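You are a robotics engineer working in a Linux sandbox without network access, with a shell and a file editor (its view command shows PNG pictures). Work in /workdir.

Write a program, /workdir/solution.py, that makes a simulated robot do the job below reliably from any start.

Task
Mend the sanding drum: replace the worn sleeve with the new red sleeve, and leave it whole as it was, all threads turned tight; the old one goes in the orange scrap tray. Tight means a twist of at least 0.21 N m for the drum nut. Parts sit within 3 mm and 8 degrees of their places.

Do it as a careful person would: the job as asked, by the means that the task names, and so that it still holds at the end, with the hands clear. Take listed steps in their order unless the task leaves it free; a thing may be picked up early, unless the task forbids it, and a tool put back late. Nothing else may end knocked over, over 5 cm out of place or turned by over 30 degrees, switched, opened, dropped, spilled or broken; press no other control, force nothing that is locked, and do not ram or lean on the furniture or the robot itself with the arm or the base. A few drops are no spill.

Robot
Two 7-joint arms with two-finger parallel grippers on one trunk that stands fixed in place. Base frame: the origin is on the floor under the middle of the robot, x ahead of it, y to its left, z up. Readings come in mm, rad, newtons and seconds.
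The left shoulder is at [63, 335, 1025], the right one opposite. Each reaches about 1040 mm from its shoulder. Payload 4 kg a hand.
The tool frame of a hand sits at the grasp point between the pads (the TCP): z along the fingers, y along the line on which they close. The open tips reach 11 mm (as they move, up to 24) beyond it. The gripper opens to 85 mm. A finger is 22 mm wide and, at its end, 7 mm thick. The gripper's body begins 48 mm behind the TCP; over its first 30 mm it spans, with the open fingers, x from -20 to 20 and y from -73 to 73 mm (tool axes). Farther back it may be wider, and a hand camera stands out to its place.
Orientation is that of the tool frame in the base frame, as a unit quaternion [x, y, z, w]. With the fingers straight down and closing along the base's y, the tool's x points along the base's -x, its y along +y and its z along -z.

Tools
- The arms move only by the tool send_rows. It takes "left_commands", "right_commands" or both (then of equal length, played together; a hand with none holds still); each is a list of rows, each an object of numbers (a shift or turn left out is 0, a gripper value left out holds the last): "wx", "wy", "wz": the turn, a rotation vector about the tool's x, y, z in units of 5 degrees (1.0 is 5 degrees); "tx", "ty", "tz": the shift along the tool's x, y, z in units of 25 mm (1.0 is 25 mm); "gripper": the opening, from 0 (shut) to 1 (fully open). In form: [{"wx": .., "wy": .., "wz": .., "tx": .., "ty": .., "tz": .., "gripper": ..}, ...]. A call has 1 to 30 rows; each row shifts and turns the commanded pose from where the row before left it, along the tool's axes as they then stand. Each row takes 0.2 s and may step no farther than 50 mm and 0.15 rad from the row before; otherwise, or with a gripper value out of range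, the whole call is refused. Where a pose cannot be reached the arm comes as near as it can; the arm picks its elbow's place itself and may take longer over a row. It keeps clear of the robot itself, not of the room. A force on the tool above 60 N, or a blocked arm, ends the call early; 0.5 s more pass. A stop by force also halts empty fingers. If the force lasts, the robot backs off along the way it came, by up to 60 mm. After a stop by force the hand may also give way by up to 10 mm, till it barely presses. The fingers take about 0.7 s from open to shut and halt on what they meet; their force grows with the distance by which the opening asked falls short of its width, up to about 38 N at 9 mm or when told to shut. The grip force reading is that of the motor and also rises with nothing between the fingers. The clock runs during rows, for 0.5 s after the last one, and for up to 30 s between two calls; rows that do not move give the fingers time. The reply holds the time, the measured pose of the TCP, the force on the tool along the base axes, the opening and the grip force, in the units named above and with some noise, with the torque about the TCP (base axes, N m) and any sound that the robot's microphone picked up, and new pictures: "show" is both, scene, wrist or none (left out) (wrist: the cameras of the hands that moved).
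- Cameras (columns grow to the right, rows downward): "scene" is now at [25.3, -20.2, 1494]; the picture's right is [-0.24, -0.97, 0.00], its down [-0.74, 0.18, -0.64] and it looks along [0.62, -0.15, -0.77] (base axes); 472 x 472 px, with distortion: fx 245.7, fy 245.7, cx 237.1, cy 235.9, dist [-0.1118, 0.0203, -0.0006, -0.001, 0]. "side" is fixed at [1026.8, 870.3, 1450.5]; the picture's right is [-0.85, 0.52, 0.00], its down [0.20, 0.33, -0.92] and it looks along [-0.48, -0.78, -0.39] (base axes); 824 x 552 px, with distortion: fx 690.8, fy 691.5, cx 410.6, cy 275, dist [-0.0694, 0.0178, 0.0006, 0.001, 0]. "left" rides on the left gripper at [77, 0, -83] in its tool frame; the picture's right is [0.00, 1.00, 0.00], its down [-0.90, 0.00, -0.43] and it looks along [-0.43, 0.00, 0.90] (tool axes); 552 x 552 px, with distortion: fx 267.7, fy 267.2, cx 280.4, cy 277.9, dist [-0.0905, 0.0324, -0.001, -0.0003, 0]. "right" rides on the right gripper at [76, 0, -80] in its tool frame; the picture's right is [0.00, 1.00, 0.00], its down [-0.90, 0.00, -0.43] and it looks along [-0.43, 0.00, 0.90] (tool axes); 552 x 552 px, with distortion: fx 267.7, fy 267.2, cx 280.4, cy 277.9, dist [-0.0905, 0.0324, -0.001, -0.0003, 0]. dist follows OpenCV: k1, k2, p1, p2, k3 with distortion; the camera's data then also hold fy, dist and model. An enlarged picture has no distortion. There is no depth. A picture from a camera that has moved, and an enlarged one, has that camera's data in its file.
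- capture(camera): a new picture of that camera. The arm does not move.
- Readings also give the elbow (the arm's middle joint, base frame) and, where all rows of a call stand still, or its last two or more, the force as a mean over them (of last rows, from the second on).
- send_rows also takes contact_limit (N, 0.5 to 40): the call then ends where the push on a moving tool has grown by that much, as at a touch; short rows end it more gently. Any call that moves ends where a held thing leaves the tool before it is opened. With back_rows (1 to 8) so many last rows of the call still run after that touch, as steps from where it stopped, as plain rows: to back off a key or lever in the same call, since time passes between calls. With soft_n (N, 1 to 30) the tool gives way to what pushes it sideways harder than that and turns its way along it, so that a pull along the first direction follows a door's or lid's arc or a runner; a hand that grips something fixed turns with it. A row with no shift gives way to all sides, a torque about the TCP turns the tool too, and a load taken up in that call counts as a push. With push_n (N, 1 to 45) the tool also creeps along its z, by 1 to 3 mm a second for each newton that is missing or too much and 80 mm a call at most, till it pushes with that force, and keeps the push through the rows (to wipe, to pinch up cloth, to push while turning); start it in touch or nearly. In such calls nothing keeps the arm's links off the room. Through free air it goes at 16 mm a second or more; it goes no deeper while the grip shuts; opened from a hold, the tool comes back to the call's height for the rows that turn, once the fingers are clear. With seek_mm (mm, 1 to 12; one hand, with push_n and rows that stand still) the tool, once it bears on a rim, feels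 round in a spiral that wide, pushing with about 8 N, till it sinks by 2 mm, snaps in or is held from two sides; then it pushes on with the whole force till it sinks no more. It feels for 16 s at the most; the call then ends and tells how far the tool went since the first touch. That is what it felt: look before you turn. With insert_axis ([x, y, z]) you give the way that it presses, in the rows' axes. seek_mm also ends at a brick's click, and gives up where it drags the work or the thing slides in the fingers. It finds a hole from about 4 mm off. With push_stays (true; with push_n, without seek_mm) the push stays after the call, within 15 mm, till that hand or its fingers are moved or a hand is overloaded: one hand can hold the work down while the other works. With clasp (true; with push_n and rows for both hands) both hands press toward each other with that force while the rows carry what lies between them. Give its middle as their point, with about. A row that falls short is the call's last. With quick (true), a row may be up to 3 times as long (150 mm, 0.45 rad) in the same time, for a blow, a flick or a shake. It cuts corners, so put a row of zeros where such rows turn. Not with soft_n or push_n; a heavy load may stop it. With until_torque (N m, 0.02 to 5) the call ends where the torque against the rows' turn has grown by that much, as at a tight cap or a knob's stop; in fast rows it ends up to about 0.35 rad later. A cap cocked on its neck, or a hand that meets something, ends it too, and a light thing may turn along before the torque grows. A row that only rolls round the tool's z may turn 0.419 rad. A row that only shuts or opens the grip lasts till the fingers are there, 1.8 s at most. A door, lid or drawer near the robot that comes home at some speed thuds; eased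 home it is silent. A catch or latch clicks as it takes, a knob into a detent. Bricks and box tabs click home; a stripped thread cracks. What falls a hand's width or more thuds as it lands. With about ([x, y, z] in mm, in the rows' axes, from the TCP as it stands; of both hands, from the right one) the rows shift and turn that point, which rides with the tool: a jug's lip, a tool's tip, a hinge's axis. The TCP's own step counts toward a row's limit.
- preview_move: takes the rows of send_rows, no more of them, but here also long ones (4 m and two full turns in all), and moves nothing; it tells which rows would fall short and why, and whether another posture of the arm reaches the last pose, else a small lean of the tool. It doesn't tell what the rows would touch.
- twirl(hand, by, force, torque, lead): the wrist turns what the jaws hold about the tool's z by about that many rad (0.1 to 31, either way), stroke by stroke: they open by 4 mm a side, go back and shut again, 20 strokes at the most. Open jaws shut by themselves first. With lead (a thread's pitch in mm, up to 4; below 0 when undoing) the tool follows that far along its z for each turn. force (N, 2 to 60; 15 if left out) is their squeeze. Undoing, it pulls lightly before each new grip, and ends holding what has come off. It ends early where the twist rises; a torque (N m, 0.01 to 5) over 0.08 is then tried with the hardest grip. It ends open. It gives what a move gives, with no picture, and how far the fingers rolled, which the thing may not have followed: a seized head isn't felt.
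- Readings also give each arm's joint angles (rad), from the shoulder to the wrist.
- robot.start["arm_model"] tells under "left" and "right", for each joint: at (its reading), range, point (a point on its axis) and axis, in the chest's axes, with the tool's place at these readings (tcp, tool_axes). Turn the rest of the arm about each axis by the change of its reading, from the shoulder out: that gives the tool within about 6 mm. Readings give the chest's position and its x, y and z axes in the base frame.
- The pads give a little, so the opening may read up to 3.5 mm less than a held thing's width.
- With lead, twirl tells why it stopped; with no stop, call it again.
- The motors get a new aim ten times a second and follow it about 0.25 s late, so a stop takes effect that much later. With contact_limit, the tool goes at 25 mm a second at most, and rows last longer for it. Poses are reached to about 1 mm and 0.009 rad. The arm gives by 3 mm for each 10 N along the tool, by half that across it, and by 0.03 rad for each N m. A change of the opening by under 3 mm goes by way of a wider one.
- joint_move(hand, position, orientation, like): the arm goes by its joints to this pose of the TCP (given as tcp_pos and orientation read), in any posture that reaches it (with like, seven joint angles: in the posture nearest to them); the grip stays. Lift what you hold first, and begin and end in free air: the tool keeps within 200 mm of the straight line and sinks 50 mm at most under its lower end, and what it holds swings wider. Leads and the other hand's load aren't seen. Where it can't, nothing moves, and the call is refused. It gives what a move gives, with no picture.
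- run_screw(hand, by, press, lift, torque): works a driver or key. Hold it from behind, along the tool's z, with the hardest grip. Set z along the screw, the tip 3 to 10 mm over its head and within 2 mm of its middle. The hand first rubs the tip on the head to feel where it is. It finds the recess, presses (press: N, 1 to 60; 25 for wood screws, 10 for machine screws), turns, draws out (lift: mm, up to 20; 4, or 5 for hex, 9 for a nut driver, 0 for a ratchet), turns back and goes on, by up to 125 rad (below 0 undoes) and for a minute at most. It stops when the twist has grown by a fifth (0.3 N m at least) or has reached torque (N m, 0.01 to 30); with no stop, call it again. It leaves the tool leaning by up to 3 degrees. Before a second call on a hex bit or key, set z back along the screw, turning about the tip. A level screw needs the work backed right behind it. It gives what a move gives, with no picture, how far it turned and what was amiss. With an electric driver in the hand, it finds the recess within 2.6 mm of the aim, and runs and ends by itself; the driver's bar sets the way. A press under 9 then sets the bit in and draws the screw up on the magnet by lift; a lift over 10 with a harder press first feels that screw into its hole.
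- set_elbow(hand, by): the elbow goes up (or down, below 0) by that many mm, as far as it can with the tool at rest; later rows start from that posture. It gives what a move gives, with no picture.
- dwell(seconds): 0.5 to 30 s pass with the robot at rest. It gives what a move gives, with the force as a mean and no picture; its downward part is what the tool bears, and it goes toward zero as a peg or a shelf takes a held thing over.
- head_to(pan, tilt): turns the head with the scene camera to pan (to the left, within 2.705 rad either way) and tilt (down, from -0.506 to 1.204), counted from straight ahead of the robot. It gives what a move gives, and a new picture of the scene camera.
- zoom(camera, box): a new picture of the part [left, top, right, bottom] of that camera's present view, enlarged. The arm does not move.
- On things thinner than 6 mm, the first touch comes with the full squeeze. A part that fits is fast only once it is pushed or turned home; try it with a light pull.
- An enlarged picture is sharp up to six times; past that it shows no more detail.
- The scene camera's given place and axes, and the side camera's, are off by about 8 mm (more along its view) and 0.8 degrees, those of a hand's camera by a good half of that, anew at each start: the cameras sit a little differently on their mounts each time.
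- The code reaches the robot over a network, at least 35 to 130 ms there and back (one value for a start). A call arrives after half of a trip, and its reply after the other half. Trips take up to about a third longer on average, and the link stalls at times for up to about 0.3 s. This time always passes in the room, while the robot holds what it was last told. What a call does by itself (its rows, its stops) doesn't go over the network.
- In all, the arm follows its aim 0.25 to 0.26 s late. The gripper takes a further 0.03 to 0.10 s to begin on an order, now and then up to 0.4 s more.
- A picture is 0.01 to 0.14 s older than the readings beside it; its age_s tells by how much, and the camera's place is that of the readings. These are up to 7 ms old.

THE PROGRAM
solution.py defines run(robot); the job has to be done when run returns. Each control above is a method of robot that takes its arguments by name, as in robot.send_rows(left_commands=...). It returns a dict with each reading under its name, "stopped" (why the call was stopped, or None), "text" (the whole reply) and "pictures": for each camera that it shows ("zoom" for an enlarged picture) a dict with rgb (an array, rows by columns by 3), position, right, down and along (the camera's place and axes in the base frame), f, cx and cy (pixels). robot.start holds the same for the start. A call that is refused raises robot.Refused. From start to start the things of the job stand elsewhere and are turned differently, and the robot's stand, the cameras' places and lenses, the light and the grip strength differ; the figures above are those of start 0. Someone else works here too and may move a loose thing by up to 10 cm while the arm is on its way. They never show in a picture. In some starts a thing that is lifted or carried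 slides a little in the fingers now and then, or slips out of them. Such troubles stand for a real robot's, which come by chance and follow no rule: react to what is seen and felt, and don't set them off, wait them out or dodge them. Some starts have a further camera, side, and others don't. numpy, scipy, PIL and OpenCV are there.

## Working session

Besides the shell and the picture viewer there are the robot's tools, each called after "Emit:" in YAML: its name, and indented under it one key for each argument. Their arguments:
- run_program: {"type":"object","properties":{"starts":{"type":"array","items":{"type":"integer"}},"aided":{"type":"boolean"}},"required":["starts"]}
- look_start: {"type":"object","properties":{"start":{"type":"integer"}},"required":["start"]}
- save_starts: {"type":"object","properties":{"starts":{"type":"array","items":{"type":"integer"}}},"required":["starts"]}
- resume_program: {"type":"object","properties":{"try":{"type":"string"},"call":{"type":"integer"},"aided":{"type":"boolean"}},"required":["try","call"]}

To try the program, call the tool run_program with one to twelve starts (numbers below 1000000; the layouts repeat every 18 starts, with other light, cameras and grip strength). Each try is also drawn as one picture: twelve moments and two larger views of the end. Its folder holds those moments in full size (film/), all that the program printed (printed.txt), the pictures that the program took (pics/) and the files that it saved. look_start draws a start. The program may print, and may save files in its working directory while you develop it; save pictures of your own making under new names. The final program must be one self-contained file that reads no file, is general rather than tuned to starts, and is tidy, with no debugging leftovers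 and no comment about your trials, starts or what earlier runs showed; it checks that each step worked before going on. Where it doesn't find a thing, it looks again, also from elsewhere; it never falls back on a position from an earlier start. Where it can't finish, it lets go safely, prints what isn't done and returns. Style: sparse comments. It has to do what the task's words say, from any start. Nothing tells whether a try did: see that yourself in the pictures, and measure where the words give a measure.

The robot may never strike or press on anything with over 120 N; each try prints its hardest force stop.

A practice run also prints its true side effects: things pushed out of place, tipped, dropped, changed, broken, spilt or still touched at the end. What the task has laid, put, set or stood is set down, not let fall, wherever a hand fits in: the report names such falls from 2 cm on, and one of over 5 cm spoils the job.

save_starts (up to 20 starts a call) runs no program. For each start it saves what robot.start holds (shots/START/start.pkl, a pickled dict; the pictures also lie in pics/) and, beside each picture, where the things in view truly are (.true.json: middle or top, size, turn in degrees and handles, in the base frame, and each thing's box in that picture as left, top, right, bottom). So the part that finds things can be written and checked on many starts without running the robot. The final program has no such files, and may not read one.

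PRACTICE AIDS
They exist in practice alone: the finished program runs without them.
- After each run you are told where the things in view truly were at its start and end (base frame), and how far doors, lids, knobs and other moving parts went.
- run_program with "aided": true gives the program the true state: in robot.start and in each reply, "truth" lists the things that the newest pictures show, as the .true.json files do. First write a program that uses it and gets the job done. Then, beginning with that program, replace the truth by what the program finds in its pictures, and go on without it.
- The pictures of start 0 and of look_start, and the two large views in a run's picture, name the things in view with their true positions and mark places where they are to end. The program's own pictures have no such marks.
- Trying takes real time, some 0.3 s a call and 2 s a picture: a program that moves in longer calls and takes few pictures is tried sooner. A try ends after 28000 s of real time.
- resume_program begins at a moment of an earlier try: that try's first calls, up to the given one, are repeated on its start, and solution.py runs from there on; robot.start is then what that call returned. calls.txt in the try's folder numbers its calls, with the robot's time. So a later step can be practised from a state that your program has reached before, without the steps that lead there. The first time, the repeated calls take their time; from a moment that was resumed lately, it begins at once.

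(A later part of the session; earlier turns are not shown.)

```bash
cd /workdir && cat src/b_arm.py src/z_dev.py
```

```text
def tip_reach(width):
    """How far the finger tips stand beyond the TCP at this opening."""
    return np.sqrt(57.5 ** 2 - (width / 2 - 5.5) ** 2) - 33.3


def hand_axes(yaw, lean=np.zeros(3)):
    return turn(lean) @ turn(UP * yaw) @ np.diag([-1.0, 1.0, -1.0])


def hand_boxes(width):
    """The hand as boxes: from x, to x, half span in y, height of the underside over the TCP."""
    return ((-12, 12, width / 2 + 8, -tip_reach(width) - 3), (-18, 18, width / 2 + 20, -2),
            (-21, 21, width / 2 + 32, 14), (-46, 46, 50, 74), (40, 104, 26, 58))


class Arm:
    """One arm, with its commanded pose kept as place, yaw and lean."""

    def __init__(self, robot, side):
        self.robot, self.side, self.reply = robot, side, robot.start
        model = robot.start["arm_model"][side]
        joints, tcp = np.array(model["point"]), np.array(model["tcp"])
        self.shoulder = robot.start["chest position"] + joints[1] @ robot.start["chest axes"]
        self.span = np.linalg.norm(np.diff(joints[1::2], axis=0), axis=1).sum() - 9
        self.length = np.linalg.norm(tcp - joints[5])
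        self.wrist_sign = -np.sign(np.dot(model["axis"][6], tcp - joints[6]))
        self.wrist_limit = model["range"][6][1]
        self.yaw, self.shut = 0.0, False
        self.take_over()

    def read(self, name):
        return np.array(self.reply[f"{self.side}_{name}"], float)

    @property
    def place(self):
        return self.read("tcp_pos")

    @property
    def axes(self):
        return Rotation.from_quat(self.read("orientation")).as_matrix()

    def measured_turn(self):
        z = self.axes[:, 2]
        lean = unit(np.cross(-UP, z)) * np.arctan2(np.hypot(*z[:2]), -z[2])
        y = turn(-lean) @ self.axes[:, 1]
        return self.yaw + (np.arctan2(-y[0], y[1]) - self.yaw + np.pi) % (2 * np.pi) - np.pi, lean

    def take_over(self):
        self.aim, (self.yaw, self.lean) = self.place, self.measured_turn()

    def yaw_range(self, margin):
        middle = self.yaw - self.wrist_sign * self.read("joint angles")[6]
        return middle - self.wrist_limit + margin, middle + self.wrist_limit - margin

    def stretch(self, point, lean=np.zeros(3)):
        """How far the wrist would lie beyond the arm's reach."""
        wrist = point + turn(lean) @ UP * self.length
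        return np.linalg.norm(wrist - self.shoulder, axis=-1) - self.span

    def lean_to_reach(self, point):
        way = unit(np.cross(at(point - self.shoulder, 0), UP))
        leans = (way * angle for angle in np.arange(0, 0.7, 0.005))
        return next((lean for lean in leans if self.stretch(point, lean) <= 0), way * 0.7)

    def send(self, rows, **options):
        self.reply = self.robot.send_rows(**{f"{self.side}_commands": rows}, **options)
        return self.reply["stopped"]

    def go(self, point, yaw=None, lean=None, step=35, spin=0.14, pivot=np.zeros(3), width=None,
           rest=0, **options):
        """Move the TCP to point, turning about pivot (tool frame). Tells why it stopped early."""
        point = np.array(point, float)
        yaw = self.yaw if yaw is None else yaw
        lean = self.lean_to_reach(point) if lean is None else lean
        start, yaw0, lean0 = self.aim, self.yaw, self.lean
        angle = abs(yaw - yaw0) + np.linalg.norm(lean - lean0)
        count = int(max(1, np.ceil(np.linalg.norm(point - start) / step), np.ceil(angle / spin)))
        ends = start + hand_axes(yaw0, lean0) @ pivot, point + hand_axes(yaw, lean) @ pivot
        poses = []
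        for t in np.linspace(0, 1, count + 1):
            turns = yaw0 + t * (yaw - yaw0), lean0 + t * (lean - lean0)
            poses.append((ends[0] + t * (ends[1] - ends[0]) - hand_axes(*turns) @ pivot, *turns))
        rows = [self.row(a, b, width) for a, b in zip(poses, poses[1:])] + [{}] * rest
        for first in range(0, len(rows), 30):
            stopped = self.send(rows[first:first + 30], **options)
            self.aim, self.yaw, self.lean = poses[min(first + 30, count)]
            if stopped:
                self.catch_up(poses[first:first + 31] or poses[-1:])
                return stopped
        off = Rotation.from_matrix(self.axes.T @ hand_axes(yaw, lean)).magnitude()
        if np.linalg.norm(self.place - point) > 6 or off > 0.04:
            self.take_over()
            return "fell short"
        return None

    def row(self, a, b, width):
        axes = hand_axes(*a[1:])
        shift = axes.T @ (b[0] - a[0]) / 25
        spin = Rotation.from_matrix(axes.T @ hand_axes(*b[1:])).as_rotvec(degrees=True) / 5
        row = dict(zip(("tx", "ty", "tz", "wx", "wy", "wz"), np.round([*shift, *spin], 6).tolist()))
        if width is not None:
            row["gripper"], self.shut = float(np.clip(width / 85, 0, 1)), False
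        return row

    def catch_up(self, poses):
        """After a stop the commanded pose lies on the path, as far along as the tool got."""
        path = np.array([np.r_[place, yaw, lean] for place, yaw, lean in poses])
        ticks = np.linspace(0, len(path) - 1, 2000)
        path = np.stack([np.interp(ticks, np.arange(len(path)), c) for c in path.T], -1)
        self.yaw = path[0, 3]
        yaw, _ = self.measured_turn()
        turned = (path[:, 3] - yaw + np.pi) % (2 * np.pi) - np.pi
        off = np.linalg.norm(path[:, :3] - self.place, axis=1) + 100 * np.abs(turned)
        pose = path[off.argmin()]
        self.aim, self.yaw, self.lean = pose[:3], pose[3], pose[4:]
        if off.min() > 5:
            self.take_over()

    def shift(self, by, **options):
        return self.go(self.aim + by, lean=self.lean, **options)

    def roll(self, yaw, rise=0.0, spin=0.41, **options):
        return self.go(self.aim + turn(self.lean) @ UP * rise, yaw, self.lean, spin=spin, **options)

    def fingers(self, width):
        self.shut = width == 0
        self.send([{"gripper": float(np.clip(width / 85, 0, 1))}])
        for _ in range(3):
            before = self.read("width")
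            if self.read("grip_force") > 15 if self.shut else abs(before - width) < 3:
                break
            self.send([{}])

    def home_in(self, point, tolerance, tries=3, **options):
        """Work off the arm's own error by its readings."""
        for _ in range(tries):
            error = point - self.place
            if np.linalg.norm(error) < tolerance or np.linalg.norm(error) > 8:
                break
            self.shift(error, **options)

    def holds(self, part):
        return abs(self.read("width") - part.width + 1) < 4 and self.read("grip_force") > 8


class Eye:
    """The hand's camera, calibrated on the drum."""

    def __init__(self, arm):
        self.arm, self.mount, self.bias = arm, np.zeros(6), np.zeros(3)
        self.first = arm.robot.start["pictures"][arm.side]
        given = View(self.first)
        self.offset = arm.axes.T @ (given.place - arm.place)
        self.turned = arm.axes.T @ given.axes
        self.sightings = []

    def view(self, picture, held=None):
        view = View(picture, self.mount, self.bias)
        given = View(picture, bias=self.bias)
        view.hand_axes = given.axes @ self.turned.T
        view.hand_place = given.place - view.hand_axes @ self.offset
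        width = float(self.arm.read("width"))
        tips = tip_reach(width) + 2
        outlines = [[(x, y, z) for x in (-21, 21) for y in (-76, 76) for z in (-50, -75)]]
        for sign in (-1, 1):
            finger = ((13, -1, tips), (13, 9, tips), (19, 22, tips - 30), (13, -1, -42), (21, 38, -42))
            outlines.append([(side * x, sign * (width / 2 + y), z)
                             for x, y, z in finger for side in (-1, 1)])
        if held is not None:
            outlines.append(np.concatenate([circle(UP * (tip_reach(width) - held.depth + z),
                                                   held.width / 2 + 4) for z in (-2, held.height + 6)]))
        for outline in outlines:
            view.hide(view.hand_place + np.array(outline) @ view.hand_axes.T)
        return view

    def wide(self, held=None):
        return self.view(self.arm.robot.capture(camera=self.arm.side)["pictures"][self.arm.side], held)

    def close(self, point, half, held=None):
        axes = self.arm.axes @ self.turned
        whole = View(dict(self.first, position=self.arm.place + self.arm.axes @ self.offset,
                          right=axes[:, 0], down=axes[:, 1], along=axes[:, 2]), self.mount)
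        size = np.array(whole.rgb.shape[1::-1])
        half = np.clip(half * whole.scale(point), size[0] / 12, size.min() / 2 - 1)
        middle = np.clip(whole.pixel(point), half, size - half)
        box = [int(round(v)) for v in (*(middle - half), *(middle + half))]
        return self.view(self.arm.robot.zoom(camera=self.arm.side, box=box)["pictures"]["zoom"], held)

    def note(self, view, point):
        self.sightings.append((View(view.picture), view.axes.T @ (point - view.place),
                               self.arm.place, self.arm.axes))

    def calibrate(self, point, height=None):
        """Solve for the mount and for the one point seen in all sightings; also gives the misfit."""
        rows = [np.hstack([axes, np.eye(3)]) for *_, axes in self.sightings] + [0.2 * np.eye(6)[3:]]
        gaps = [given.place - place for given, _, place, _ in self.sightings] + [np.zeros(3)]
        solved = np.linalg.lstsq(np.vstack(rows), np.concatenate(gaps), rcond=None)[0]
        self.offset, self.bias = solved[:3], solved[3:]
        self.turned = Rotation.from_matrix(
            [axes.T @ given.axes for given, *_, axes in self.sightings]).mean().as_matrix()

        def misses(v):
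            out = []
            for given, seen, *_ in self.sightings:
                miss = turn(-v[3:6]) @ (given.axes.T @ (v[6:] - given.place + self.bias) - v[:3]) - seen
                along = miss @ unit(seen)
                out += [*(miss - along * unit(seen)) / 0.2, along / (0.012 * np.linalg.norm(seen))]
            return np.r_[out, v[:3] / 5, v[3:6] / 0.009, 0 if height is None else (v[8] - height) / 0.2]

        result = least_squares(misses, np.r_[self.mount, point], loss="soft_l1", f_scale=1.5,
                               x_scale=[1, 1, 1, 0.01, 0.01, 0.01, 1, 1, 1])
        self.mount = result.x[:6]
        return result.x[6:], 0.2 * np.linalg.norm(result.fun[:-7].reshape(-1, 4)[:, :3], axis=1)


import pickle, time, os, traceback
np.set_printoptions(precision=2, suppress=True, linewidth=250)
_LOG = open("log.txt", "w")
_STATE = dict(t=0, n=0, truth={}, reply=None, pic=0)


def _fmt(v):
    if isinstance(v, (float, np.floating)):
        return f"{v:.3f}"
    if isinstance(v, tuple):
        return "(" + ", ".join(map(_fmt, v)) + ")"
    return str(v)


def note(*a):
    print(f"[{_STATE['n']} {_STATE['t']:.0f}s] >>", *map(_fmt, a), file=_LOG, flush=True)


class _Spy:
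    def __init__(self, robot):
        self._r, self.start, self.Refused = robot, robot.start, robot.Refused
        _STATE["reply"] = robot.start

    def __getattr__(self, name):
        def call(**k):
            r = getattr(self._r, name)(**k)
            S = _STATE
            S["n"] += 1
            line = ""
            if "right_tcp_pos" in r:
                S["t"], S["reply"] = r["time_s"], r
                rows = k.get("right_commands", [])
                opts = {a: b for a, b in k.items() if not a.endswith("commands")}
                sounds = [l for l in r["text"].split("\n") if "sound" in l.lower() or "heard" in l.lower()]
                line = f"{len(rows)}r {opts or ''} {r['right_tcp_pos']} F{r['right_ft_force']} M{r['right_moment']} w{r['right_width']} g{r['right_grip_force']} q7 {r['right_joint angles'][6]} {(r['stopped'] or '')[:90].replace('(right hand): the force on the tool changed by as much as was asked; the command','CONTACT')} {sounds or ''}"
            for cam, p in (r.get("pictures") or {}).items():
                S["pic"] += 1
                q = dict(p, rgb=None, png=cv2.imencode(".png", p["rgb"])[1])
                pickle.dump(dict(pic=q, reply={a: b for a, b in S["reply"].items() if a not in ("pictures", "arm_model")},
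                                 truth=r.get("truth")), open(f"p{S['n']:04d}.pkl", "wb"))
                p["n"] = S["n"]
                for t in r.get("truth") or []:
                    v = (t.get("centre", t.get("top")), t.get("tilt"), t.get("yaw"))
                    if S["truth"].get(t["name"]) != v:
                        S["truth"][t["name"]] = v
                        line += f" |{t['name']} {v[0]} t{v[1]} y{v[2]}"
            print(f"[{S['n']} {S['t']:.0f}s] {name} {line}", file=_LOG, flush=True)
            return r
        return call


_fit_rims = fit_rims


def fit_rims(view, rims, top, axis=UP, free=2, jaws=None, **k):
    fit = _fit_rims(view, rims, top, axis, free, jaws, **k)
    n = view.picture.get("n", 0)
    view.fits = getattr(view, "fits", []) + [(rims, fit, jaws)]
    img = np.ascontiguousarray(view.rgb[..., ::-1])
    img[(view.hidden > 0) & (np.indices(view.hidden.shape).sum(0) % 9 == 0)] = (255, 0, 255)
    for i, (r, f, j) in enumerate(view.fits):
        if i in (0, len(view.fits) - 1):
            for p in view.pixel(rim_points(r, f.top, f.axis, view.place, j)[0]):
                cv2.circle(img, tuple(np.clip(p * 16, -1e6, 1e6).astype(int).tolist()), 16, (0, 0, 255) if i else (0, 255, 0), -1, cv2.LINE_AA, 4)
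        cv2.putText(img, f"{n} {f.top} m{f.match:.2f}", (4, 40 + 20 * i), 0, 0.6, (0, 255, 255), 1)
    cv2.imwrite(f"f{n:04d}.jpg", img)
    pickle.dump(dict(place=view.place, axes=view.axes, hidden=np.packbits(view.hidden > 0), hand_place=view.hand_place,
                     hand_axes=view.hand_axes, fits=[(r, f.top, f.axis, f.match, j) for r, f, j in view.fits]), open(f"f{n:04d}.pkl", "wb"))
    return fit


_run = run


def run(robot):
    try:
        _run(_Spy(robot))
    except Exception:
        traceback.print_exc(file=_LOG)
        print(traceback.format_exc()[-600:])
    print("calls", _STATE["n"], "time", _STATE["t"])
    _LOG.flush()
```

```bash
cd /workdir && sed -n 1,330p src/c_job.py
```

```text
CRUISE = DRUM + 50  # of the TCP, so that the hand and its load pass over the drum
CLEAR = BLOCK + 8  # of the finger tips or a part's foot, over everything but the drum
GOOD = 0.7  # share of a part's rims that must lie on edges in the picture
WHOLE = [RED, RING, YELLOW, PLATE, NUT]


class Job:
    def __init__(self, robot):
        self.robot, self.arm = robot, Arm(robot, "right")
        self.eye = Eye(self.arm)
        self.stack, self.loose, self.yaws = [WORN] + WHOLE[1:], {}, {}
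        self.drum = self.tray = self.held = self.lost = self.grip = self.grip_bias = None
        self.work_yaw, self.nut_rise, self.tight = 0.0, 0.0, False

    # Moving

    def level(self, height):
        return self.drum[2] + height

    def check_grip(self):
        if self.held and not self.arm.holds(self.held):
            self.lost, self.held = self.held, None
            raise Trouble(f"the {self.lost.name} left the fingers")

    def move(self, point, yaw=None, **options):
        stopped = self.arm.go(point, yaw, **{"step": 20 if self.held else 35, **options})
        self.check_grip()
        if stopped:
            raise Trouble(f"a move ended early: {stopped}")

    def feel(self, point, step, limit=3):
        """Move toward point and tell whether something was met."""
        stopped = self.arm.go(point, lean=self.arm.lean, step=step, contact_limit=limit)
        self.check_grip()
        return stopped is not None

    def rise(self):
        if self.arm.aim[2] < self.level(CRUISE) - 1:
            self.move(at(self.arm.aim, self.level(CRUISE)))

    def travel(self, point, yaw=None, height=CRUISE, **options):
        self.rise()
        self.move(at(point, self.level(height)), yaw, rest=1, **options)

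    def yaws_near(self, yaw, point):
        """The yaws that the wrist allows over point, the nearest to yaw first."""
        swing = np.diff([np.arctan2(*(p - self.arm.shoulder)[1::-1]) for p in (self.arm.aim, point)])[0]
        low, high = self.arm.yaw_range(0.3)
        yaws = yaw + np.radians(np.arange(-360, 361, 15))
        yaws = yaws[(yaws > low + max(swing, 0)) & (yaws < high + min(swing, 0))]
        return yaws[np.argsort(np.abs(yaws - yaw), kind="stable")]

    def obstacles(self, but):
        """What stands on the board, as upright cylinders: x, y, radius, top."""
        x, y, _ = self.drum
        top = max([CORE] + [part.seat + part.height for part in self.stack])
        found = [(x, y, BLOCK_RADIUS, self.level(BLOCK)), (x, y, 28, self.level(top)),
                 (x, y, 5, self.level(DRUM))]
        found += [(*top[:2], part.width / 2, top[2]) for part, top in self.loose.items() if part is not but]
        if self.tray is not None:
            found += [(*p[:2], 3, p[2]) for p in square(self.tray[0], TRAY_SIDE - 4, self.tray[1])]
        return np.array(found)

    def room(self, part, tops, yaw):
        """The least gap between the open hand and what stands around, for the part at each of tops."""
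        things = self.obstacles(part)
        height = tops[0][2] - part.depth + tip_reach(part.width)
        x, y = np.moveaxis((things[:, :2] - np.array(tops)[:, None, :2]) @ hand_axes(yaw)[:2, :2], -1, 0)
        least = np.full(len(tops), 99.0)
        for x0, x1, half, underside in hand_boxes(part.width + 14):
            apart = np.hypot(np.maximum(np.maximum(x0 - x, x - x1), 0), np.maximum(np.abs(y) - half, 0))
            least = np.minimum(least, (apart - things[:, 2])[:, things[:, 3] > height + underside - 3]
                               .min(1, initial=99))
        return least

    def clear_yaw(self, part, top):
        liked = self.yaws.get(part, self.work_yaw)
        return best((min(self.room(part, [top], yaw)[0], 14) - abs(yaw - liked), yaw)
                    for yaw in self.yaws_near(liked, top))[1]

    # Looking

    def sight(self, rims, guess, half):
        view = self.eye.close(guess, half + 1.25 * max(rim[0] for rim in rims), self.held)
        return view, fit_rims(view, rims, spot_rims(view, rims, guess, half)[0][1])

    def range_drum(self, guess, half, spread):
        """The drum's top in a close view, its range taken from its size."""
        view = self.eye.close(guess, half + 34)
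        tops = (view.place + (guess - view.place) * k for k in np.arange(1 - spread, 1 + spread, 0.025))
        top = best(spot_rims(view, DRUM_TOP, top, half)[0] for top in tops)[1]
        return view, fit_rims(view, DRUM_TOP, top, free=3)

    def find_drum(self):
        height = self.arm.aim[2]
        for place in ((500, -50), (500, -330), (420, 120), (330, -50), (650, -200), (600, 50)):
            self.move(at(place, height), rest=1)
            top = spot_drum(self.eye.wide())
            if top is not None:
                _, fit = self.range_drum(top, 20, 0.22)
                if fit.match > GOOD:
                    return fit.top
        raise Trouble("the drum was not found")

    def measure_drum(self):
        """Calibrate the camera by views of the drum from all sides, and feel its height."""
        arm, eye = self.arm, self.eye
        top, eye.sightings = self.find_drum(), []
        self.move(top + UP * 110)
        poses = [(0, 100), (38, 55), (0, 45)]
        for yaw in np.linspace(min(arm.yaw, arm.yaw_range(0.4)[1]), arm.yaw_range(0.6)[0], 3):
            arm.roll(yaw)
            for aside, height in poses:
                self.move(top + UP * height - hand_axes(yaw)[:, 0] * aside, rest=1)
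                view, fit = self.range_drum(top, 16, 0.1)
                if fit.match > GOOD:
                    top = fit.top
                    eye.note(view, top)
            poses.reverse()
        felt = False
        if len(eye.sightings) >= 6:
            top, misfit = eye.calibrate(top)
            self.move(top + UP * (tip_reach(0) + 32), width=0, rest=3)
            felt = self.feel(top + UP * (tip_reach(0) - 30), 1.5)
        if felt:
            top, misfit = eye.calibrate(top, arm.place[2] - tip_reach(0) + 0.4)
            note("calibrated", top, misfit, eye.mount, eye.bias)
        self.move(at(arm.aim, top[2] + 60))
        arm.fingers(85)
        if not felt or np.median(misfit) > 1:
            self.move(arm.aim + UP * 120, self.yaws_near(0.0, top)[0])
            raise Trouble("the drum could not be measured")
        self.drum = top - UP * DRUM
        self.work_yaw = self.yaws_near(0.0, self.drum)[0]

    def arbor_rims(self):
        if not self.stack:
            return STUD_TIP + ((27, RED.seat - STUD, 90),)
        part = self.stack[-1]
        top = part.seat + part.height
        if part is NUT:
            return (*((r, z + top + self.nut_rise - STUD, arc) for r, z, arc in NUT.rims),
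                    (PLATE.rims[0][0], NUT.seat - STUD, 130))
        return STUD_TIP + tuple((r, top - STUD, 180 if top > CORE else 90) for r, _, _ in part.rims[:2])

    def find_arbor(self, aside, yaw=None):
        """Stand beside the arbor, aside mm behind it in the tool's x, and measure its axis."""
        rims = self.arbor_rims()
        yaw = self.yaws_near(self.work_yaw, self.drum)[0] if yaw is None else yaw
        tip = self.drum + UP * STUD
        for attempt in range(4):
            self.travel(tip - hand_axes(yaw)[:, 0] * aside, yaw)
            view, fit = self.sight(rims, tip, 10)
            note("arbor rough", fit.top, fit.match)
            if NUT not in self.stack and fit.match > 0.55:
                fit = fit_rims(view, STUD_TIP, spot_rims(view, STUD_TIP, fit.top, 2.5)[0][1],
                               windows=(0.8, 0.5, 0.4))
            note("arbor", fit.top, fit.match)
            if fit.match > 0.6:
                self.drum = fit.top - UP * STUD
                return
            yaw = self.yaws_near(self.work_yaw - 0.8 * (attempt + 1), tip)[0]
            self.travel(tip, yaw, CRUISE + 60)
            score, seen = spot_rims(self.eye.wide(self.held), rims, tip, 130)[0]
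            tip = seen if score > 0.5 else self.drum + UP * STUD
        raise Trouble("the arbor was not found")

    def outlooks(self, point):
        """Wide views of the place around point, one after another from new stands."""
        for swing, aside in ((0, 0), (-2.1, 0), (-4.2, 0), (0, 130), (-3.1, 130), (-1.6, 130), (-4.7, 130)):
            yaw = self.yaws_near(swing, point)[0]
            stand = at(point + hand_axes(yaw)[:, 0] * aside, self.level(CRUISE + 80))
            while self.arm.stretch(stand) > 0:
                stand += 5 * unit(self.arm.shoulder - stand)
            self.rise()
            self.arm.go(stand, yaw, rest=1)
            self.check_grip()
            yield self.eye.wide(self.held)

    def in_tray(self, point):
        middle, angle = self.tray
        return np.abs((point - middle) @ turn(UP * angle))[:2].max() < TRAY_SIDE / 2

    def sight_part(self, part, guess, half=12):
        """The part's top, if it lies near guess."""
        view, fit = self.sight(part.rims, guess, half)
        size = fit_rims(view, part.rims, fit.top, free=3, windows=(1.0, 0.6))
        ok = fit.match > GOOD and abs(size.top[2] - guess[2]) < 5.5 and looks_like(view, part, fit.top)
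        note("sight", part.name, fit.top, fit.match, size.top[2] - guess[2], ok)
        return fit.top if ok else None

    def search(self, part):
        """Find the part lying on the board, on the table or in the tray."""
        self.loose.pop(part, None)
        around = self.drum - [40, 0, 0]
        for view in self.outlooks(around):
            found = []
            for floor in (0, TABLE, TRAY_FLOOR):
                middle = at(around, self.level(floor + part.height))
                found += [(score, top) for score, top in spot_rims(view, part.rims, middle, 280, 30)
                          if score > 0.4 and looks_like(view, part, top) and gap(top, self.drum) > 40
                          and self.in_tray(top) == (floor == TRAY_FLOOR)
                          and all(gap(top, place) > 15 for place in self.loose.values())]
            for _, top in sorted(found, key=lambda candidate: -candidate[0])[:4]:
                top = self.sight_part(part, top)
                if top is not None:
                    self.loose[part] = top
                    return
        raise Trouble(f"the {part.name} was not found")

    def find_lost(self):
        """Look for the part that has got away: on the arbor first, then all around."""
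        part = self.lost
        yaw = self.yaws_near(self.work_yaw, self.drum)[0]
        self.travel(self.drum - hand_axes(yaw)[:, 0] * 20, yaw, width=85)
        self.arm.send([{}] * 6)
        seat = part.seat + part.height
        perch = (DRUM + THREAD, 2) if part is NUT else (CORE + part.height, 20)
        for height, half in (perch, (seat, 22)) if part is NUT else ((seat, 2), perch):
            top = self.sight_part(part, self.drum + UP * height, half)
            if top is not None:
                break
        if top is None:
            self.search(part)
        elif gap(top, self.drum) < 4 and (height == seat or part is NUT):
            self.stack.append(part)
            self.nut_rise = height - seat
        else:
            self.loose[part] = top
        note("found", part.name, self.loose.get(part))
        self.lost = None

    def see_tray(self, view):
        around = self.drum if self.tray is None else self.tray[0]
        score, *tray = spot_tray(view, at(around, self.level(TRAY_RIM)), 200)
        note("tray", score, tray)
        if score > 0.65:
            self.tray = tray
        return score > 0.65

    def find_tray(self):
        if not any(map(self.see_tray, self.outlooks(self.drum if self.tray is None else self.tray[0]))):
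            raise Trouble("the scrap tray was not found")

    def held_pose(self):
        """The held part's top and axis in the tool's frame, and the line of sight to it."""
        part, arm = self.held, self.arm
        view = self.eye.close(arm.place + arm.axes @ self.grip.top, part.width / 2 + 16)
        view.hidden[:] = 0
        place, axes = view.hand_place, view.hand_axes
        last = place + axes @ self.grip.top
        guesses = [last] + [spot_rims(view, part.rims, last - UP * slide, 9)[0][1] for slide in (0, 4, 8)]
        fits = [fit_rims(view, part.rims, top, axes @ self.grip.axis, 5, axes[:, 1]) for top in guesses]
        fit = best((fit.match + 0.03 * (fit is fits[0]), fit) for fit in fits)[1]
        return Fit(axes.T @ (fit.top - place), axes.T @ fit.axis, fit.match), axes.T @ unit(last - view.place)

    def regauge(self):
        """Follow a part that has slid in the fingers. Its range is seen less well than its bearing."""
        seen, sight = self.held_pose()
        top, axis = seen.top + self.grip_bias[0], unit(seen.axis + self.grip_bias[1])
        slide, tilt = top - self.grip.top, np.linalg.norm(axis - self.grip.axis)
        note("in hand", slide, np.linalg.norm(np.cross(slide, sight)), np.degrees(axis - self.grip.axis), seen.match)
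        if seen.match > 0.6 and (np.linalg.norm(np.cross(slide, sight)) > 0.7 or abs(slide @ sight) > 4
                                 or tilt > 0.045):
            note("slid")
            self.grip = Fit(top, axis if tilt > 0.045 else self.grip.axis, seen.match)

    def free_spot(self, view, part):
        """A bare place on the board that spares room for more parts, with the hand's yaw there."""
        grid, bare = bare_board(view, self.drum)
        usable = (bare > part.width / 2 + 6) & (self.arm.stretch(grid + UP * 50) < -5)
        cells = 3 * np.argwhere(usable[::3, ::3])
        if not len(cells):
            return None
        spots = grid[tuple(cells.T)]
        yaws = self.yaws_near(self.work_yaw, self.drum)[:19]
        rooms = np.array([self.room(part, spots + UP * part.height, yaw) for yaw in yaws])
        merit = 2.5 * np.minimum(rooms, 14) - 3 * np.abs(yaws - self.work_yaw)[:, None]
        for row, yaw in zip(merit, yaws):
            jaw = np.round(hand_axes(yaw)[:2, 1] * (part.width / 2 + 12) / 2).astype(int)
            row += 0.5 * np.min([bare[tuple(np.clip(cells + k * jaw, 0, len(bare) - 1).T)].clip(0, 14)
                                 for k in (-1, 1)], 0)
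        merit += 0.5 * np.minimum(bare[tuple(cells.T)], part.width / 2 + 14)
        wide = spots[(rooms.max(0) > 4) & (bare[tuple(cells.T)] > RING.width / 2 + 6)]
        if len(wide):
            merit += 40 * np.mean(np.linalg.norm(spots[:, None] - wide, axis=-1) > part.width / 2 + 50, axis=1)
        if RED in self.loose and part is not RED:
            merit -= 0.4 * np.maximum(90 - np.linalg.norm((spots - self.loose[RED])[:, :2], axis=1), 0)
        merit[rooms < 3] = -np.inf
        which, where = np.unravel_index(merit.argmax(), merit.shape)
        note("spot", part.name, merit.max(), spots[where], yaws[which], rooms[which, where])
        return (spots[where], yaws[which]) if np.isfinite(merit.max()) else None

    def find_spot(self, part):
        for view in self.outlooks(self.drum - [20, 0, 0]):
            free = self.free_spot(view, part)
            if free is not None:
                return free
        raise Trouble(f"no place was found for the {part.name}")

    # Handling

    def grip_place(self, part, top):
        return top + turn(self.arm.lean) @ UP * (tip_reach(part.width) - part.depth)

    def close_on(self, part, top):
        """Go down around the part with open fingers and shut them."""
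        arm = self.arm
        goal = self.grip_place(part, top)
        above = goal + UP * (part.depth + 4)
        arm.shift((above - arm.place) * [1, 1, 0] + UP * (above[2] - arm.aim[2]))
        if self.feel(arm.aim + goal - arm.place, 4, 5):
            raise Trouble(f"the fingers met something beside the {part.name}")
        arm.home_in(goal, 1.0, 1, contact_limit=5)
        arm.fingers(0)
        note("grip", part.name, arm.place - goal, arm.read("width"), arm.read("ft_force"))
        if not arm.holds(part):
            arm.fingers(part.width + 14)
            raise Trouble(f"the {part.name} was not gripped")

    def take_hold(self, part, top):
        arm = self.arm
        self.held = part
        self.loose.pop(part, None)
        if part in self.stack:
            self.stack.remove(part)
        self.grip = Fit(arm.axes.T @ (top - arm.place) * [1, 0, 1], arm.axes.T @ UP, 1.0)
        seen, _ = self.held_pose()
```

```bash
cd /workdir && sed -n 331,800p src/c_job.py
```

```text
        note("reference", seen.top - self.grip.top, np.degrees(seen.axis), seen.match)
        bias = np.array([self.grip.top - seen.top, self.grip.axis - seen.axis])
        self.grip_bias = bias * (seen.match > GOOD and all(np.linalg.norm(bias, axis=1) < [4, 0.06]))

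    def let_go(self):
        part, self.held = self.held, None
        self.arm.fingers(part.width + 14)

    def pick(self, part):
        top = self.loose[part]
        self.travel(top, self.clear_yaw(part, top), max(CRUISE, top[2] - self.level(0) + 50),
                    width=part.width + 14)
        top = self.sight_part(part, top)
        if top is not None:
            self.move(at(top, max(self.level(CLEAR), top[2] + 12) + tip_reach(part.width)), rest=1)
            top = self.sight_part(part, top, 5)
        if top is None:
            self.lost = part
            del self.loose[part]
            raise Trouble(f"the {part.name} is not where it was")
        self.loose[part] = top
        self.close_on(part, top)
        self.take_hold(part, top)
        self.move(self.arm.aim + UP * 12, step=6)

    def pull_off(self, part):
        """Draw the topmost part off the arbor."""
        self.find_arbor(0)
        top = self.drum + UP * (part.seat + part.height)
        self.move(top + UP * (tip_reach(part.width) + 12), width=part.width + 14, rest=2)
        self.close_on(part, top)
        self.take_hold(part, top)
        if not self.lift_off():
            raise Trouble(f"the {part.name} sticks on the arbor")

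    def lift_off(self):
        """Lift the held part clear of its bore; if it sticks, leave it on the arbor."""
        part, start = self.held, self.arm.aim
        if not self.feel(start + UP * (part.entry + 3 - part.seat), 4, 6):
            return True
        self.feel(start, 4, 6)
        self.let_go()
        self.stack.append(part)
        return False

    def fetch(self, part):
        if part in self.loose:
            self.pick(part)
        elif part in self.stack:
            self.unscrew() if part is NUT else self.pull_off(part)

    def set_down(self, spot, yaw):
        """Stand the held part on spot."""
        part, arm = self.held, self.arm
        self.travel(spot, yaw)
        self.regauge()
        top = spot + UP * part.height
        lean = arm.lean_to_reach(top + UP * 10)
        tilt = np.cross(hand_axes(yaw) @ self.grip.axis, UP)
        if np.linalg.norm(tilt) > 0.04 and arm.stretch(top + UP * 10, tilt) < 0:
            lean = tilt * min(1, 0.25 / np.linalg.norm(tilt))
        goal = top - hand_axes(yaw, lean) @ self.grip.top
        self.move(goal + UP * CLEAR, lean=lean)
        if self.feel(goal + UP * 7, 5, 4) or not self.feel(goal - UP * 5, 1):
            raise Trouble(f"the place for the {part.name} is not free")
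        note("set down", part.name, arm.place - goal)
        self.let_go()
        self.loose[part], self.yaws[part] = top, yaw
        self.move(arm.aim + UP * (CLEAR + 6), lean=lean, rest=1)
        top = self.sight_part(part, top)
        if top is None:
            self.lost = part
            del self.loose[part]
            raise Trouble(f"the {part.name} does not stand where it was set down")
        self.loose[part] = top

    def slide_on(self):
        """Lower the held part onto the arbor till it sits; the fingers stay shut."""
        part, arm, level = self.held, self.arm, np.zeros(3)
        self.find_arbor(38)
        self.regauge()
        if np.hypot(*self.grip.axis[:2]) < 0.06:
            foot = hand_axes(arm.yaw) @ self.grip.top - UP * part.height
            seat = self.level(part.seat + THREAD * (part is NUT)) - foot[2]
            # The jaws centre the part, so its place is in doubt only along the tool's x.
            for aside in (0, 1.5, -1.5, 3, -3):
                mouth = self.drum + UP * part.entry - foot + hand_axes(arm.yaw)[:, 0] * aside
                self.move(at(mouth if aside == 0 else arm.aim, max(arm.aim[2], mouth[2] + 8)), lean=level)
                self.move(mouth + UP * 10, lean=level, step=10, rest=1)
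                self.move(arm.aim + mouth + UP * 3 - arm.place, lean=level, step=5, rest=1)
                note("over", aside, arm.place - mouth)
                if self.sink(mouth, seat):
                    return
        self.park(part)
        raise Trouble(f"the {part.name} does not go onto the arbor as it is held")

    def sink(self, mouth, seat):
        arm = self.arm
        error = (mouth - arm.place) * [1, 1, 0]
        for limit in (3, 4, 6):
            for z, step in ((mouth[2] - 3, 1.2), (seat + 4, 4), (seat - 3, 1)):
                if arm.aim[2] > z + 0.5:
                    met, error = self.feel(at(arm.aim + error, z), step, limit), 0
                    if met:
                        break
            note("seated", self.held.name, arm.place - at(mouth, seat), arm.read("ft_force"))
            if arm.place[2] < seat + 2.2:
                return True
        return False

    # The nut

    def nut_top(self):
        return self.drum + UP * (DRUM + self.nut_rise)

    def nut_is_caught(self):
        """Tell by a light pull whether the thread holds the nut."""
        arm = self.arm
        before = arm.place[2]
        arm.shift(UP * 2, rest=3)
        note("pull", arm.place[2] - before, arm.read("ft_force")[2])
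        caught = arm.place[2] - before < 0.6 or arm.read("ft_force")[2] < -3.5
        arm.shift(-UP * 2)
        return caught

    def regrip_nut(self, yaw):
        arm = self.arm
        arm.fingers(NUT.width + 9)
        arm.roll(yaw)
        arm.home_in(self.grip_place(NUT, self.nut_top()), 1.0, 1)
        arm.fingers(0)
        note("regrip", arm.place - self.grip_place(NUT, self.nut_top()), arm.read("ft_force"))
        if not arm.holds(NUT):
            arm.fingers(NUT.width + 14)
            self.lost = self.stack.pop()
            raise Trouble("the nut is no longer on the arbor")

    def stroke(self, yaw, torque, pivot=np.zeros(3)):
        """Turn the gripped nut to yaw along its thread; tells whether the twist stopped it."""
        arm, before = self.arm, self.arm.yaw
        stopped = arm.roll(yaw, PITCH * (yaw - before) / (2 * np.pi), pivot=pivot, until_torque=torque)
        self.nut_rise = float(np.clip(self.nut_rise + PITCH * (arm.yaw - before) / (2 * np.pi), 0, THREAD))
        note("stroke", (stopped or "")[:60], self.nut_rise, arm.read("ft_force"), arm.read("moment"))
        return stopped is not None

    def unscrew(self):
        arm = self.arm
        self.tight = False
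        self.find_arbor(0, arm.yaw)
        low, high = arm.yaw_range(0.2)
        arm.roll(low)
        self.move(self.nut_top() + UP * (tip_reach(NUT.width) + 12), width=NUT.width + 14, rest=2)
        self.close_on(NUT, self.nut_top())
        for _ in range(14):
            self.stroke(high, 0.4)
            if self.nut_rise > THREAD - 2 and not self.nut_is_caught():
                self.take_hold(NUT, self.nut_top())
                if self.lift_off():
                    return
            self.regrip_nut(low)
        arm.fingers(NUT.width + 14)
        raise Trouble("the nut does not come off")

    def screw_on(self):
        """Turn the nut, which the fingers have set on the stud, down to the plate."""
        arm = self.arm
        low, high = arm.yaw_range(0.2)
        pivot, self.nut_rise = self.grip.top * [1, 1, 0], THREAD
        arm.shift(-UP * 0.5)
        arm.roll(high, pivot=pivot, until_torque=0.2)
        self.check_grip()
        self.held = None
        self.stack.append(NUT)
        for _ in range(14):
            if self.stroke(low, 0.14, pivot) and self.nut_rise < 0.6 * PITCH:
                self.nut_rise = 0.0
                return
            if self.nut_rise > THREAD - 1.5 * PITCH and not self.nut_is_caught():
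                self.nut_rise = THREAD
            self.regrip_nut(high)
            pivot = np.zeros(3)
        arm.fingers(NUT.width + 14)
        raise Trouble("the nut does not run down to the plate")

    def tighten(self):
        """Turn as hard as the fingers can, then see that the nut bears more than the twist asked."""
        arm = self.arm
        for torque in TIGHT * np.array([1.7, 1.45, 1.3, 1.15]):
            arm.fingers(NUT.width + 9)
            arm.roll(max(arm.yaw, np.mean(arm.yaw_range(0))))
            arm.home_in(self.grip_place(NUT, self.nut_top()), 1.0, 1)
            arm.reply = self.robot.twirl(hand=arm.side, by=4.0, force=60, torque=float(torque), lead=PITCH)
            arm.take_over()
            note("twirl", torque, arm.reply["stopped"], arm.reply.get("fingers rolled"))
            if torque < 1.5 * TIGHT and "torque asked" in (arm.reply["stopped"] or ""):
                self.tight = True
                return
        raise Trouble("the nut does not get tight")

    # The steps

    def clear_other_hand(self):
        other = Arm(self.robot, "left")
        out = other.aim - other.shoulder
        swing = max(0.35 - np.arctan2(out[1], out[0]), 0)
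        other.go(other.shoulder + turn(UP * swing) @ out, other.yaw + swing)
        self.arm.reply = other.reply

    def survey(self):
        self.find_tray()
        self.search(RED)

    def park(self, part):
        spot, yaw = self.find_spot(part)
        self.fetch(part)
        self.set_down(spot, yaw)

    def scrap(self):
        self.fetch(WORN)
        self.travel(self.tray[0] - hand_axes(self.arm.yaw)[:, 0] * 30)
        if not self.see_tray(self.eye.wide(WORN)):
            self.find_tray()
        spot = at(self.tray[0], self.level(TRAY_FLOOR))
        self.set_down(spot, self.clear_yaw(WORN, spot + UP * WORN.height))

    def put_on(self, part):
        if part not in self.stack:
            self.fetch(part)
            self.slide_on()
            self.let_go()
            self.stack.append(part)

    def fasten(self):
        self.fetch(NUT)
        self.slide_on()
        self.screw_on()
        self.tighten()

    def inspect(self):
        self.find_arbor(38)
        _, fit = self.range_drum(self.drum + UP * DRUM, 6, 0.1)
        view = self.eye.close(self.drum + UP * RING.seat, 55)
        bands = [band_shows(view, part, self.drum, 0.15) for part in (RED, RING, YELLOW)]
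        note("inspect", fit.top - self.drum, fit.match, bands)
        if fit.match < GOOD or abs(fit.top[2] - self.level(DRUM)) > 4 or min(bands) < 0.3:
            raise Trouble("the drum does not look whole")

    def check_scrap(self):
        self.find_tray()
        if WORN in self.loose and self.sight_part(WORN, self.loose[WORN]) is None:
            self.search(WORN)
        if not self.scrapped():
            self.scrap()

    def scrapped(self):
        return WORN in self.loose and self.in_tray(self.loose[WORN])

    def persist(self, step, *parts, tries=6):
        for left in reversed(range(tries)):
            try:
                if self.lost:
                    self.find_lost()
                return step(*parts)
            except Trouble as trouble:
                note("TROUBLE", trouble)
                if not left:
                    raise
                print(f"Trying again: {trouble}.")

    def mend(self):
        self.clear_other_hand()
        self.persist(self.measure_drum, tries=3)
        self.persist(self.survey, tries=2)
        for part in WHOLE[:0:-1]:
            self.persist(self.park, part)
        self.persist(self.scrap)
        for part in WHOLE[:-1]:
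            self.persist(self.put_on, part)
        self.persist(self.fasten, tries=4)
        self.persist(self.inspect, tries=2)
        self.persist(self.check_scrap, tries=3)

    def withdraw(self):
        """Stand down whatever is still held, and take the hand away."""
        if self.held:
            try:
                self.park(self.held)
            except Trouble:
                if self.held:
                    self.feel(at(self.arm.aim, self.level(TABLE)), 4, 4)
                    self.let_go()
        if self.drum is not None:
            self.travel(self.arm.aim, height=CRUISE + 80)

    def undone(self):
        return [text for text, done in (
            ("the worn sleeve is not in the tray", self.scrapped()),
            ("the drum is not put together with the red sleeve", self.stack == WHOLE),
            ("the nut is not tightened", self.tight)) if not done]


def run(robot):
    job = Job(robot)
    for step in (job.mend, job.withdraw):
        try:
            step()
        except (Trouble, robot.Refused) as trouble:
            print(f"Stopped: {trouble}.")
    undone = job.undone()
    print(f"Not done: {'; '.join(undone)}." if undone else "The red sleeve is on, the nut is tight and the worn sleeve is in the tray.")
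```

```bash
cd /workdir && grep -h ">> seated" runs/014_*/log.txt | awk '{$1="";$2="";print}' | sort | awk '{print}' | cut -c1-100 | grep -v "^$" | awk 'NR%1==0' | head -70; python slides.py runs/014_* 2>&1 | cut -c1-200 | head -50; cat x_prof.py | head -50
```

```text
  >> seated drum nut [ 0.01 0.09 -0.1 ] [ 0.4 0. -0.4]
  >> seated drum nut [ 0.05 -0.11 3.52] [ 0.3 -0.2 1. ]
  >> seated drum nut [ 0.05 -0.11 3.52] [ 0.3 -0.3 0.3]
  >> seated drum nut [ 0.05 -0.11 3.52] [0.4 0.1 0. ]
  >> seated drum nut [ 0.08 -0.15 8.11] [-0.2 -1.5 0.2]
  >> seated drum nut [ 0.08 -0.51 -0.5 ] [0. 0.7 1.8]
  >> seated drum nut [ 0.23 -0.01 3.01] [-0.1 -0.2 0.2]
  >> seated drum nut [ 0.26 -0.07 -1.01] [-0.3 -0.2 0.3]
  >> seated drum nut [ 0.63 -0.11 3.21] [-0.6 0.2 0.2]
  >> seated drum nut [ 0.65 -0.04 8.72] [ 0.7 -0.3 -0.2]
  >> seated drum nut [-0. -0.22 3.72] [-0.1 -0.1 1.2]
  >> seated drum nut [-0.1 -0.12 3.72] [-0.2 -0.1 0.4]
  >> seated drum nut [-0.1 0.04 -0. ] [ 0. -0.3 1.7]
  >> seated drum nut [-0.12 -0.25 8.21] [ 1.1 -0.5 0.6]
  >> seated drum nut [-0.12 0.2 2.91] [ 0.4 -0.3 0.2]
  >> seated drum nut [-0.12 0.3 2.91] [-1. -1.1 0.5]
  >> seated drum nut [-0.22 0.2 2.91] [0.3 0.4 0.6]
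  >> seated drum nut [-0.3 0.28 6.92] [-0.3 0. -0.8]
  >> seated drum nut [-0.32 0.41 -0.1 ] [-0.2 -0.1 0.7]
  >> seated drum nut [-0.39 0.95 0. ] [0.3 0.1 0.2]
  >> seated drum nut [-0.42 0.58 8.11] [ 0. -0.4 0.5]
  >> seated drum nut [-0.52 0.08 3.01] [-0.8 -0.7 -0.5]
  >> seated drum nut [-0.52 0.88 7.41] [-0.1 0.1 -1.6]
  >> seated drum nut [-0.59 0.12 -0.3 ] [ 0.3 -0.2 -0.2]
  >> seated drum nut [0.23 0.27 8.11] [-0.1 -0.5 1.1]
  >> seated drum nut [0.23 0.77 8.11] [0.7 0.6 1.1]
  >> seated drum nut [0.3 0.15 8.52] [ 0.5 -0.5 0.3]
  >> seated drum nut [0.33 0.09 3.01] [ 1. -0.2 1.3]
  >> seated drum nut [0.38 0.25 8.11] [ 0.4 -0.3 1.2]
  >> seated drum nut [0.4 0.15 8.52] [ 0.2 -0.3 0.5]
  >> seated drum nut [0.4 0.25 8.62] [0.9 0. 0.9]
  >> seated drum nut [0.45 0.64 8.52] [-0.8 1.3 0.9]
  >> seated drum nut [0.45 0.74 8.52] [-0.7 -1.2 0.7]
  >> seated drum nut [0.63 0.57 8.11] [-0.1 0.8 0.5]
  >> seated drum nut [0.65 0.06 8.72] [ 0.1 -0.1 1. ]
  >> seated drum nut [0.65 0.06 8.72] [ 0.7 -0.4 0.2]
  >> seated drum nut [0.85 0.64 8.52] [-0.2 0.1 5.8]
  >> seated parting ring [ 0.13 0.21 -0. ] [-0.8 -0.1 -0.3]
  >> seated parting ring [-0.05 0.75 0.1 ] [-0.5 0.8 0.6]
  >> seated parting ring [-0.1 -0.08 0.1 ] [0.4 0.9 0.2]
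  >> seated parting ring [-0.11 -0.38 -2.9 ] [-0.2 0.3 -0.1]
  >> seated parting ring [-0.26 -0.31 -1.1 ] [0.3 0.3 2.7]
  >> seated parting ring [-0.46 0.51 0.1 ] [ 0.2 -0.3 0.8]
  >> seated parting ring [-1.16 0.82 -0.2 ] [-0.1 -0.6 0.9]
  >> seated parting ring [-1.42 0.96 -0.1 ] [ 0.6 -0.3 1.1]
  >> seated pressure plate [ 0.25 0.97 -0.1 ] [ 0.4 -0.8 0.8]
  >> seated pressure plate [ 0.52 -0.45 -0.1 ] [-0.1 -0.9 0. ]
  >> seated pressure plate [-0.01 0.27 -0. ] [ 0.5 -0.5 -0.1]
  >> seated pressure plate [-0.19 0.86 0.2 ] [0.3 0.5 0.1]
  >> seated pressure plate [-0.32 0.33 0.77] [0. 1.7 0.4]
  >> seated pressure plate [-0.55 0.37 0.3 ] [0.1 0.1 0.9]
  >> seated pressure plate [-0.68 -0.33 -0.1 ] [-0.2 0.1 0.1]
  >> seated pressure plate [0.1 0.33 0.1 ] [0.6 0.1 0.2]
  >> seated red sleeve [ 0.17 -0.52 0.1 ] [ 0.2 0.8 -0.2]
  >> seated red sleeve [-0.03 -0.14 -0.2 ] [0.3 0.5 0.2]
  >> seated red sleeve [-0.05 0.91 -0. ] [0. 0.8 1.2]
  >> seated red sleeve [-0.16 0.7 -0. ] [0.3 0. 0.7]
  >> seated red sleeve [-0.22 0.33 0.1 ] [ 0. 0.7 -0.2]
  >> seated red sleeve [-0.59 0. -0. ] [ 0.4 -1.1 0.5]
  >> seated red sleeve [-0.59 0.63 -0.1 ] [ 1. 0.4 -0.6]
  >> seated red sleeve [-1.09 0. 4.4 ] [1. 0.9 0.5]
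  >> seated red sleeve [0.19 0.37 0. ] [ 0.5 -0.5 -0.2]
  >> seated yellow sleeve [ 0.32 -0.11 -0. ] [1. 0.2 0.5]
  >> seated yellow sleeve [-0.02 0.1 0.1 ] [ 0. -0.1 0.5]
  >> seated yellow sleeve [-0.05 0.03 -0.1 ] [ 0.3 0.1 -0.1]
  >> seated yellow sleeve [-0.19 0.81 0.1 ] [ 0.9 -0.6 0.3]
  >> seated yellow sleeve [-0.24 0.21 -0.4 ] [ 0.7 -0.3 0.1]
  >> seated yellow sleeve [-0.27 0.33 0.2 ] [0.3 0.7 0.8]
  >> seated yellow sleeve [-0.53 -0.41 0.09] [-0.1 0.7 0.7]
  >> seated yellow sleeve [-0.59 0.47 0.1 ] [ 0.6 -0.7 0.3]
014_start1 250:partin [ 0.1  0.5 -6.8] t0
014_start11 
014_start12 
014_start2 251:DROP pressu; 291:DROP drum n
014_start3 
014_start4 126:yellow [ 0.  -0.3 -0.2] t6; 147:DROP partin; 191:worn s [ 0.   0.1 -0. ] t9; 211:red sl [ 0.5  0.5 -0.6] t5; 232:partin [ 0.  -0.7 -0.8] t5; 254:yellow [ 0.   0.1 -0. ] t5; 276:pressu [
014_start5 168:worn s [ 0.1  0.4 -5.7] t0; 184:worn s [-0.3  0.7 -7.3] t0; 192:worn s [-0.1 -0.5 -6. ] t1
014_start6 
014_start8 107:drum n [-0.3 -0.2  2.7] t0; 269:DROP pressu
014_start9 104:pressu [-0.9  0.5 -1.1] t0
exec(open('/workdir/lib1.py').read())
import io,contextlib
def rel(a):
    T=truth(a.r.zoom(camera='right',box=[180,180,380,380]))
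    g=lambda n:T[n]['yaw']
    return int((g('drum nut')-g('drum arbor')+180)%360-180),int((g('pressure plate')-g('drum arbor')+180)%360-180),int(g('drum repair board'))
def profile(a,step,n):
    out=[]
    with contextlib.redirect_stdout(io.StringIO()):
        for i in range(n):
            m=[a.roll(step)['right_moment'][2]]+[a.call('dwell',seconds=0.5)['right_moment'][2]]
            out.append(f"{rel(a)[0]}:{m[0]:.2f}/{m[1]:.2f}")
    print('  ',' '.join(out),rel(a))
def twirl(a,tq,by=3.0):
    with contextlib.redirect_stdout(io.StringIO()):
        l=a.call('twirl',hand='right',by=by,force=60,torque=tq,lead=1.25)
    print('twirl',tq,[x for x in l['text'].split('\n') if not x.startswith(('left','right','chest','head'))],rel(a))
```

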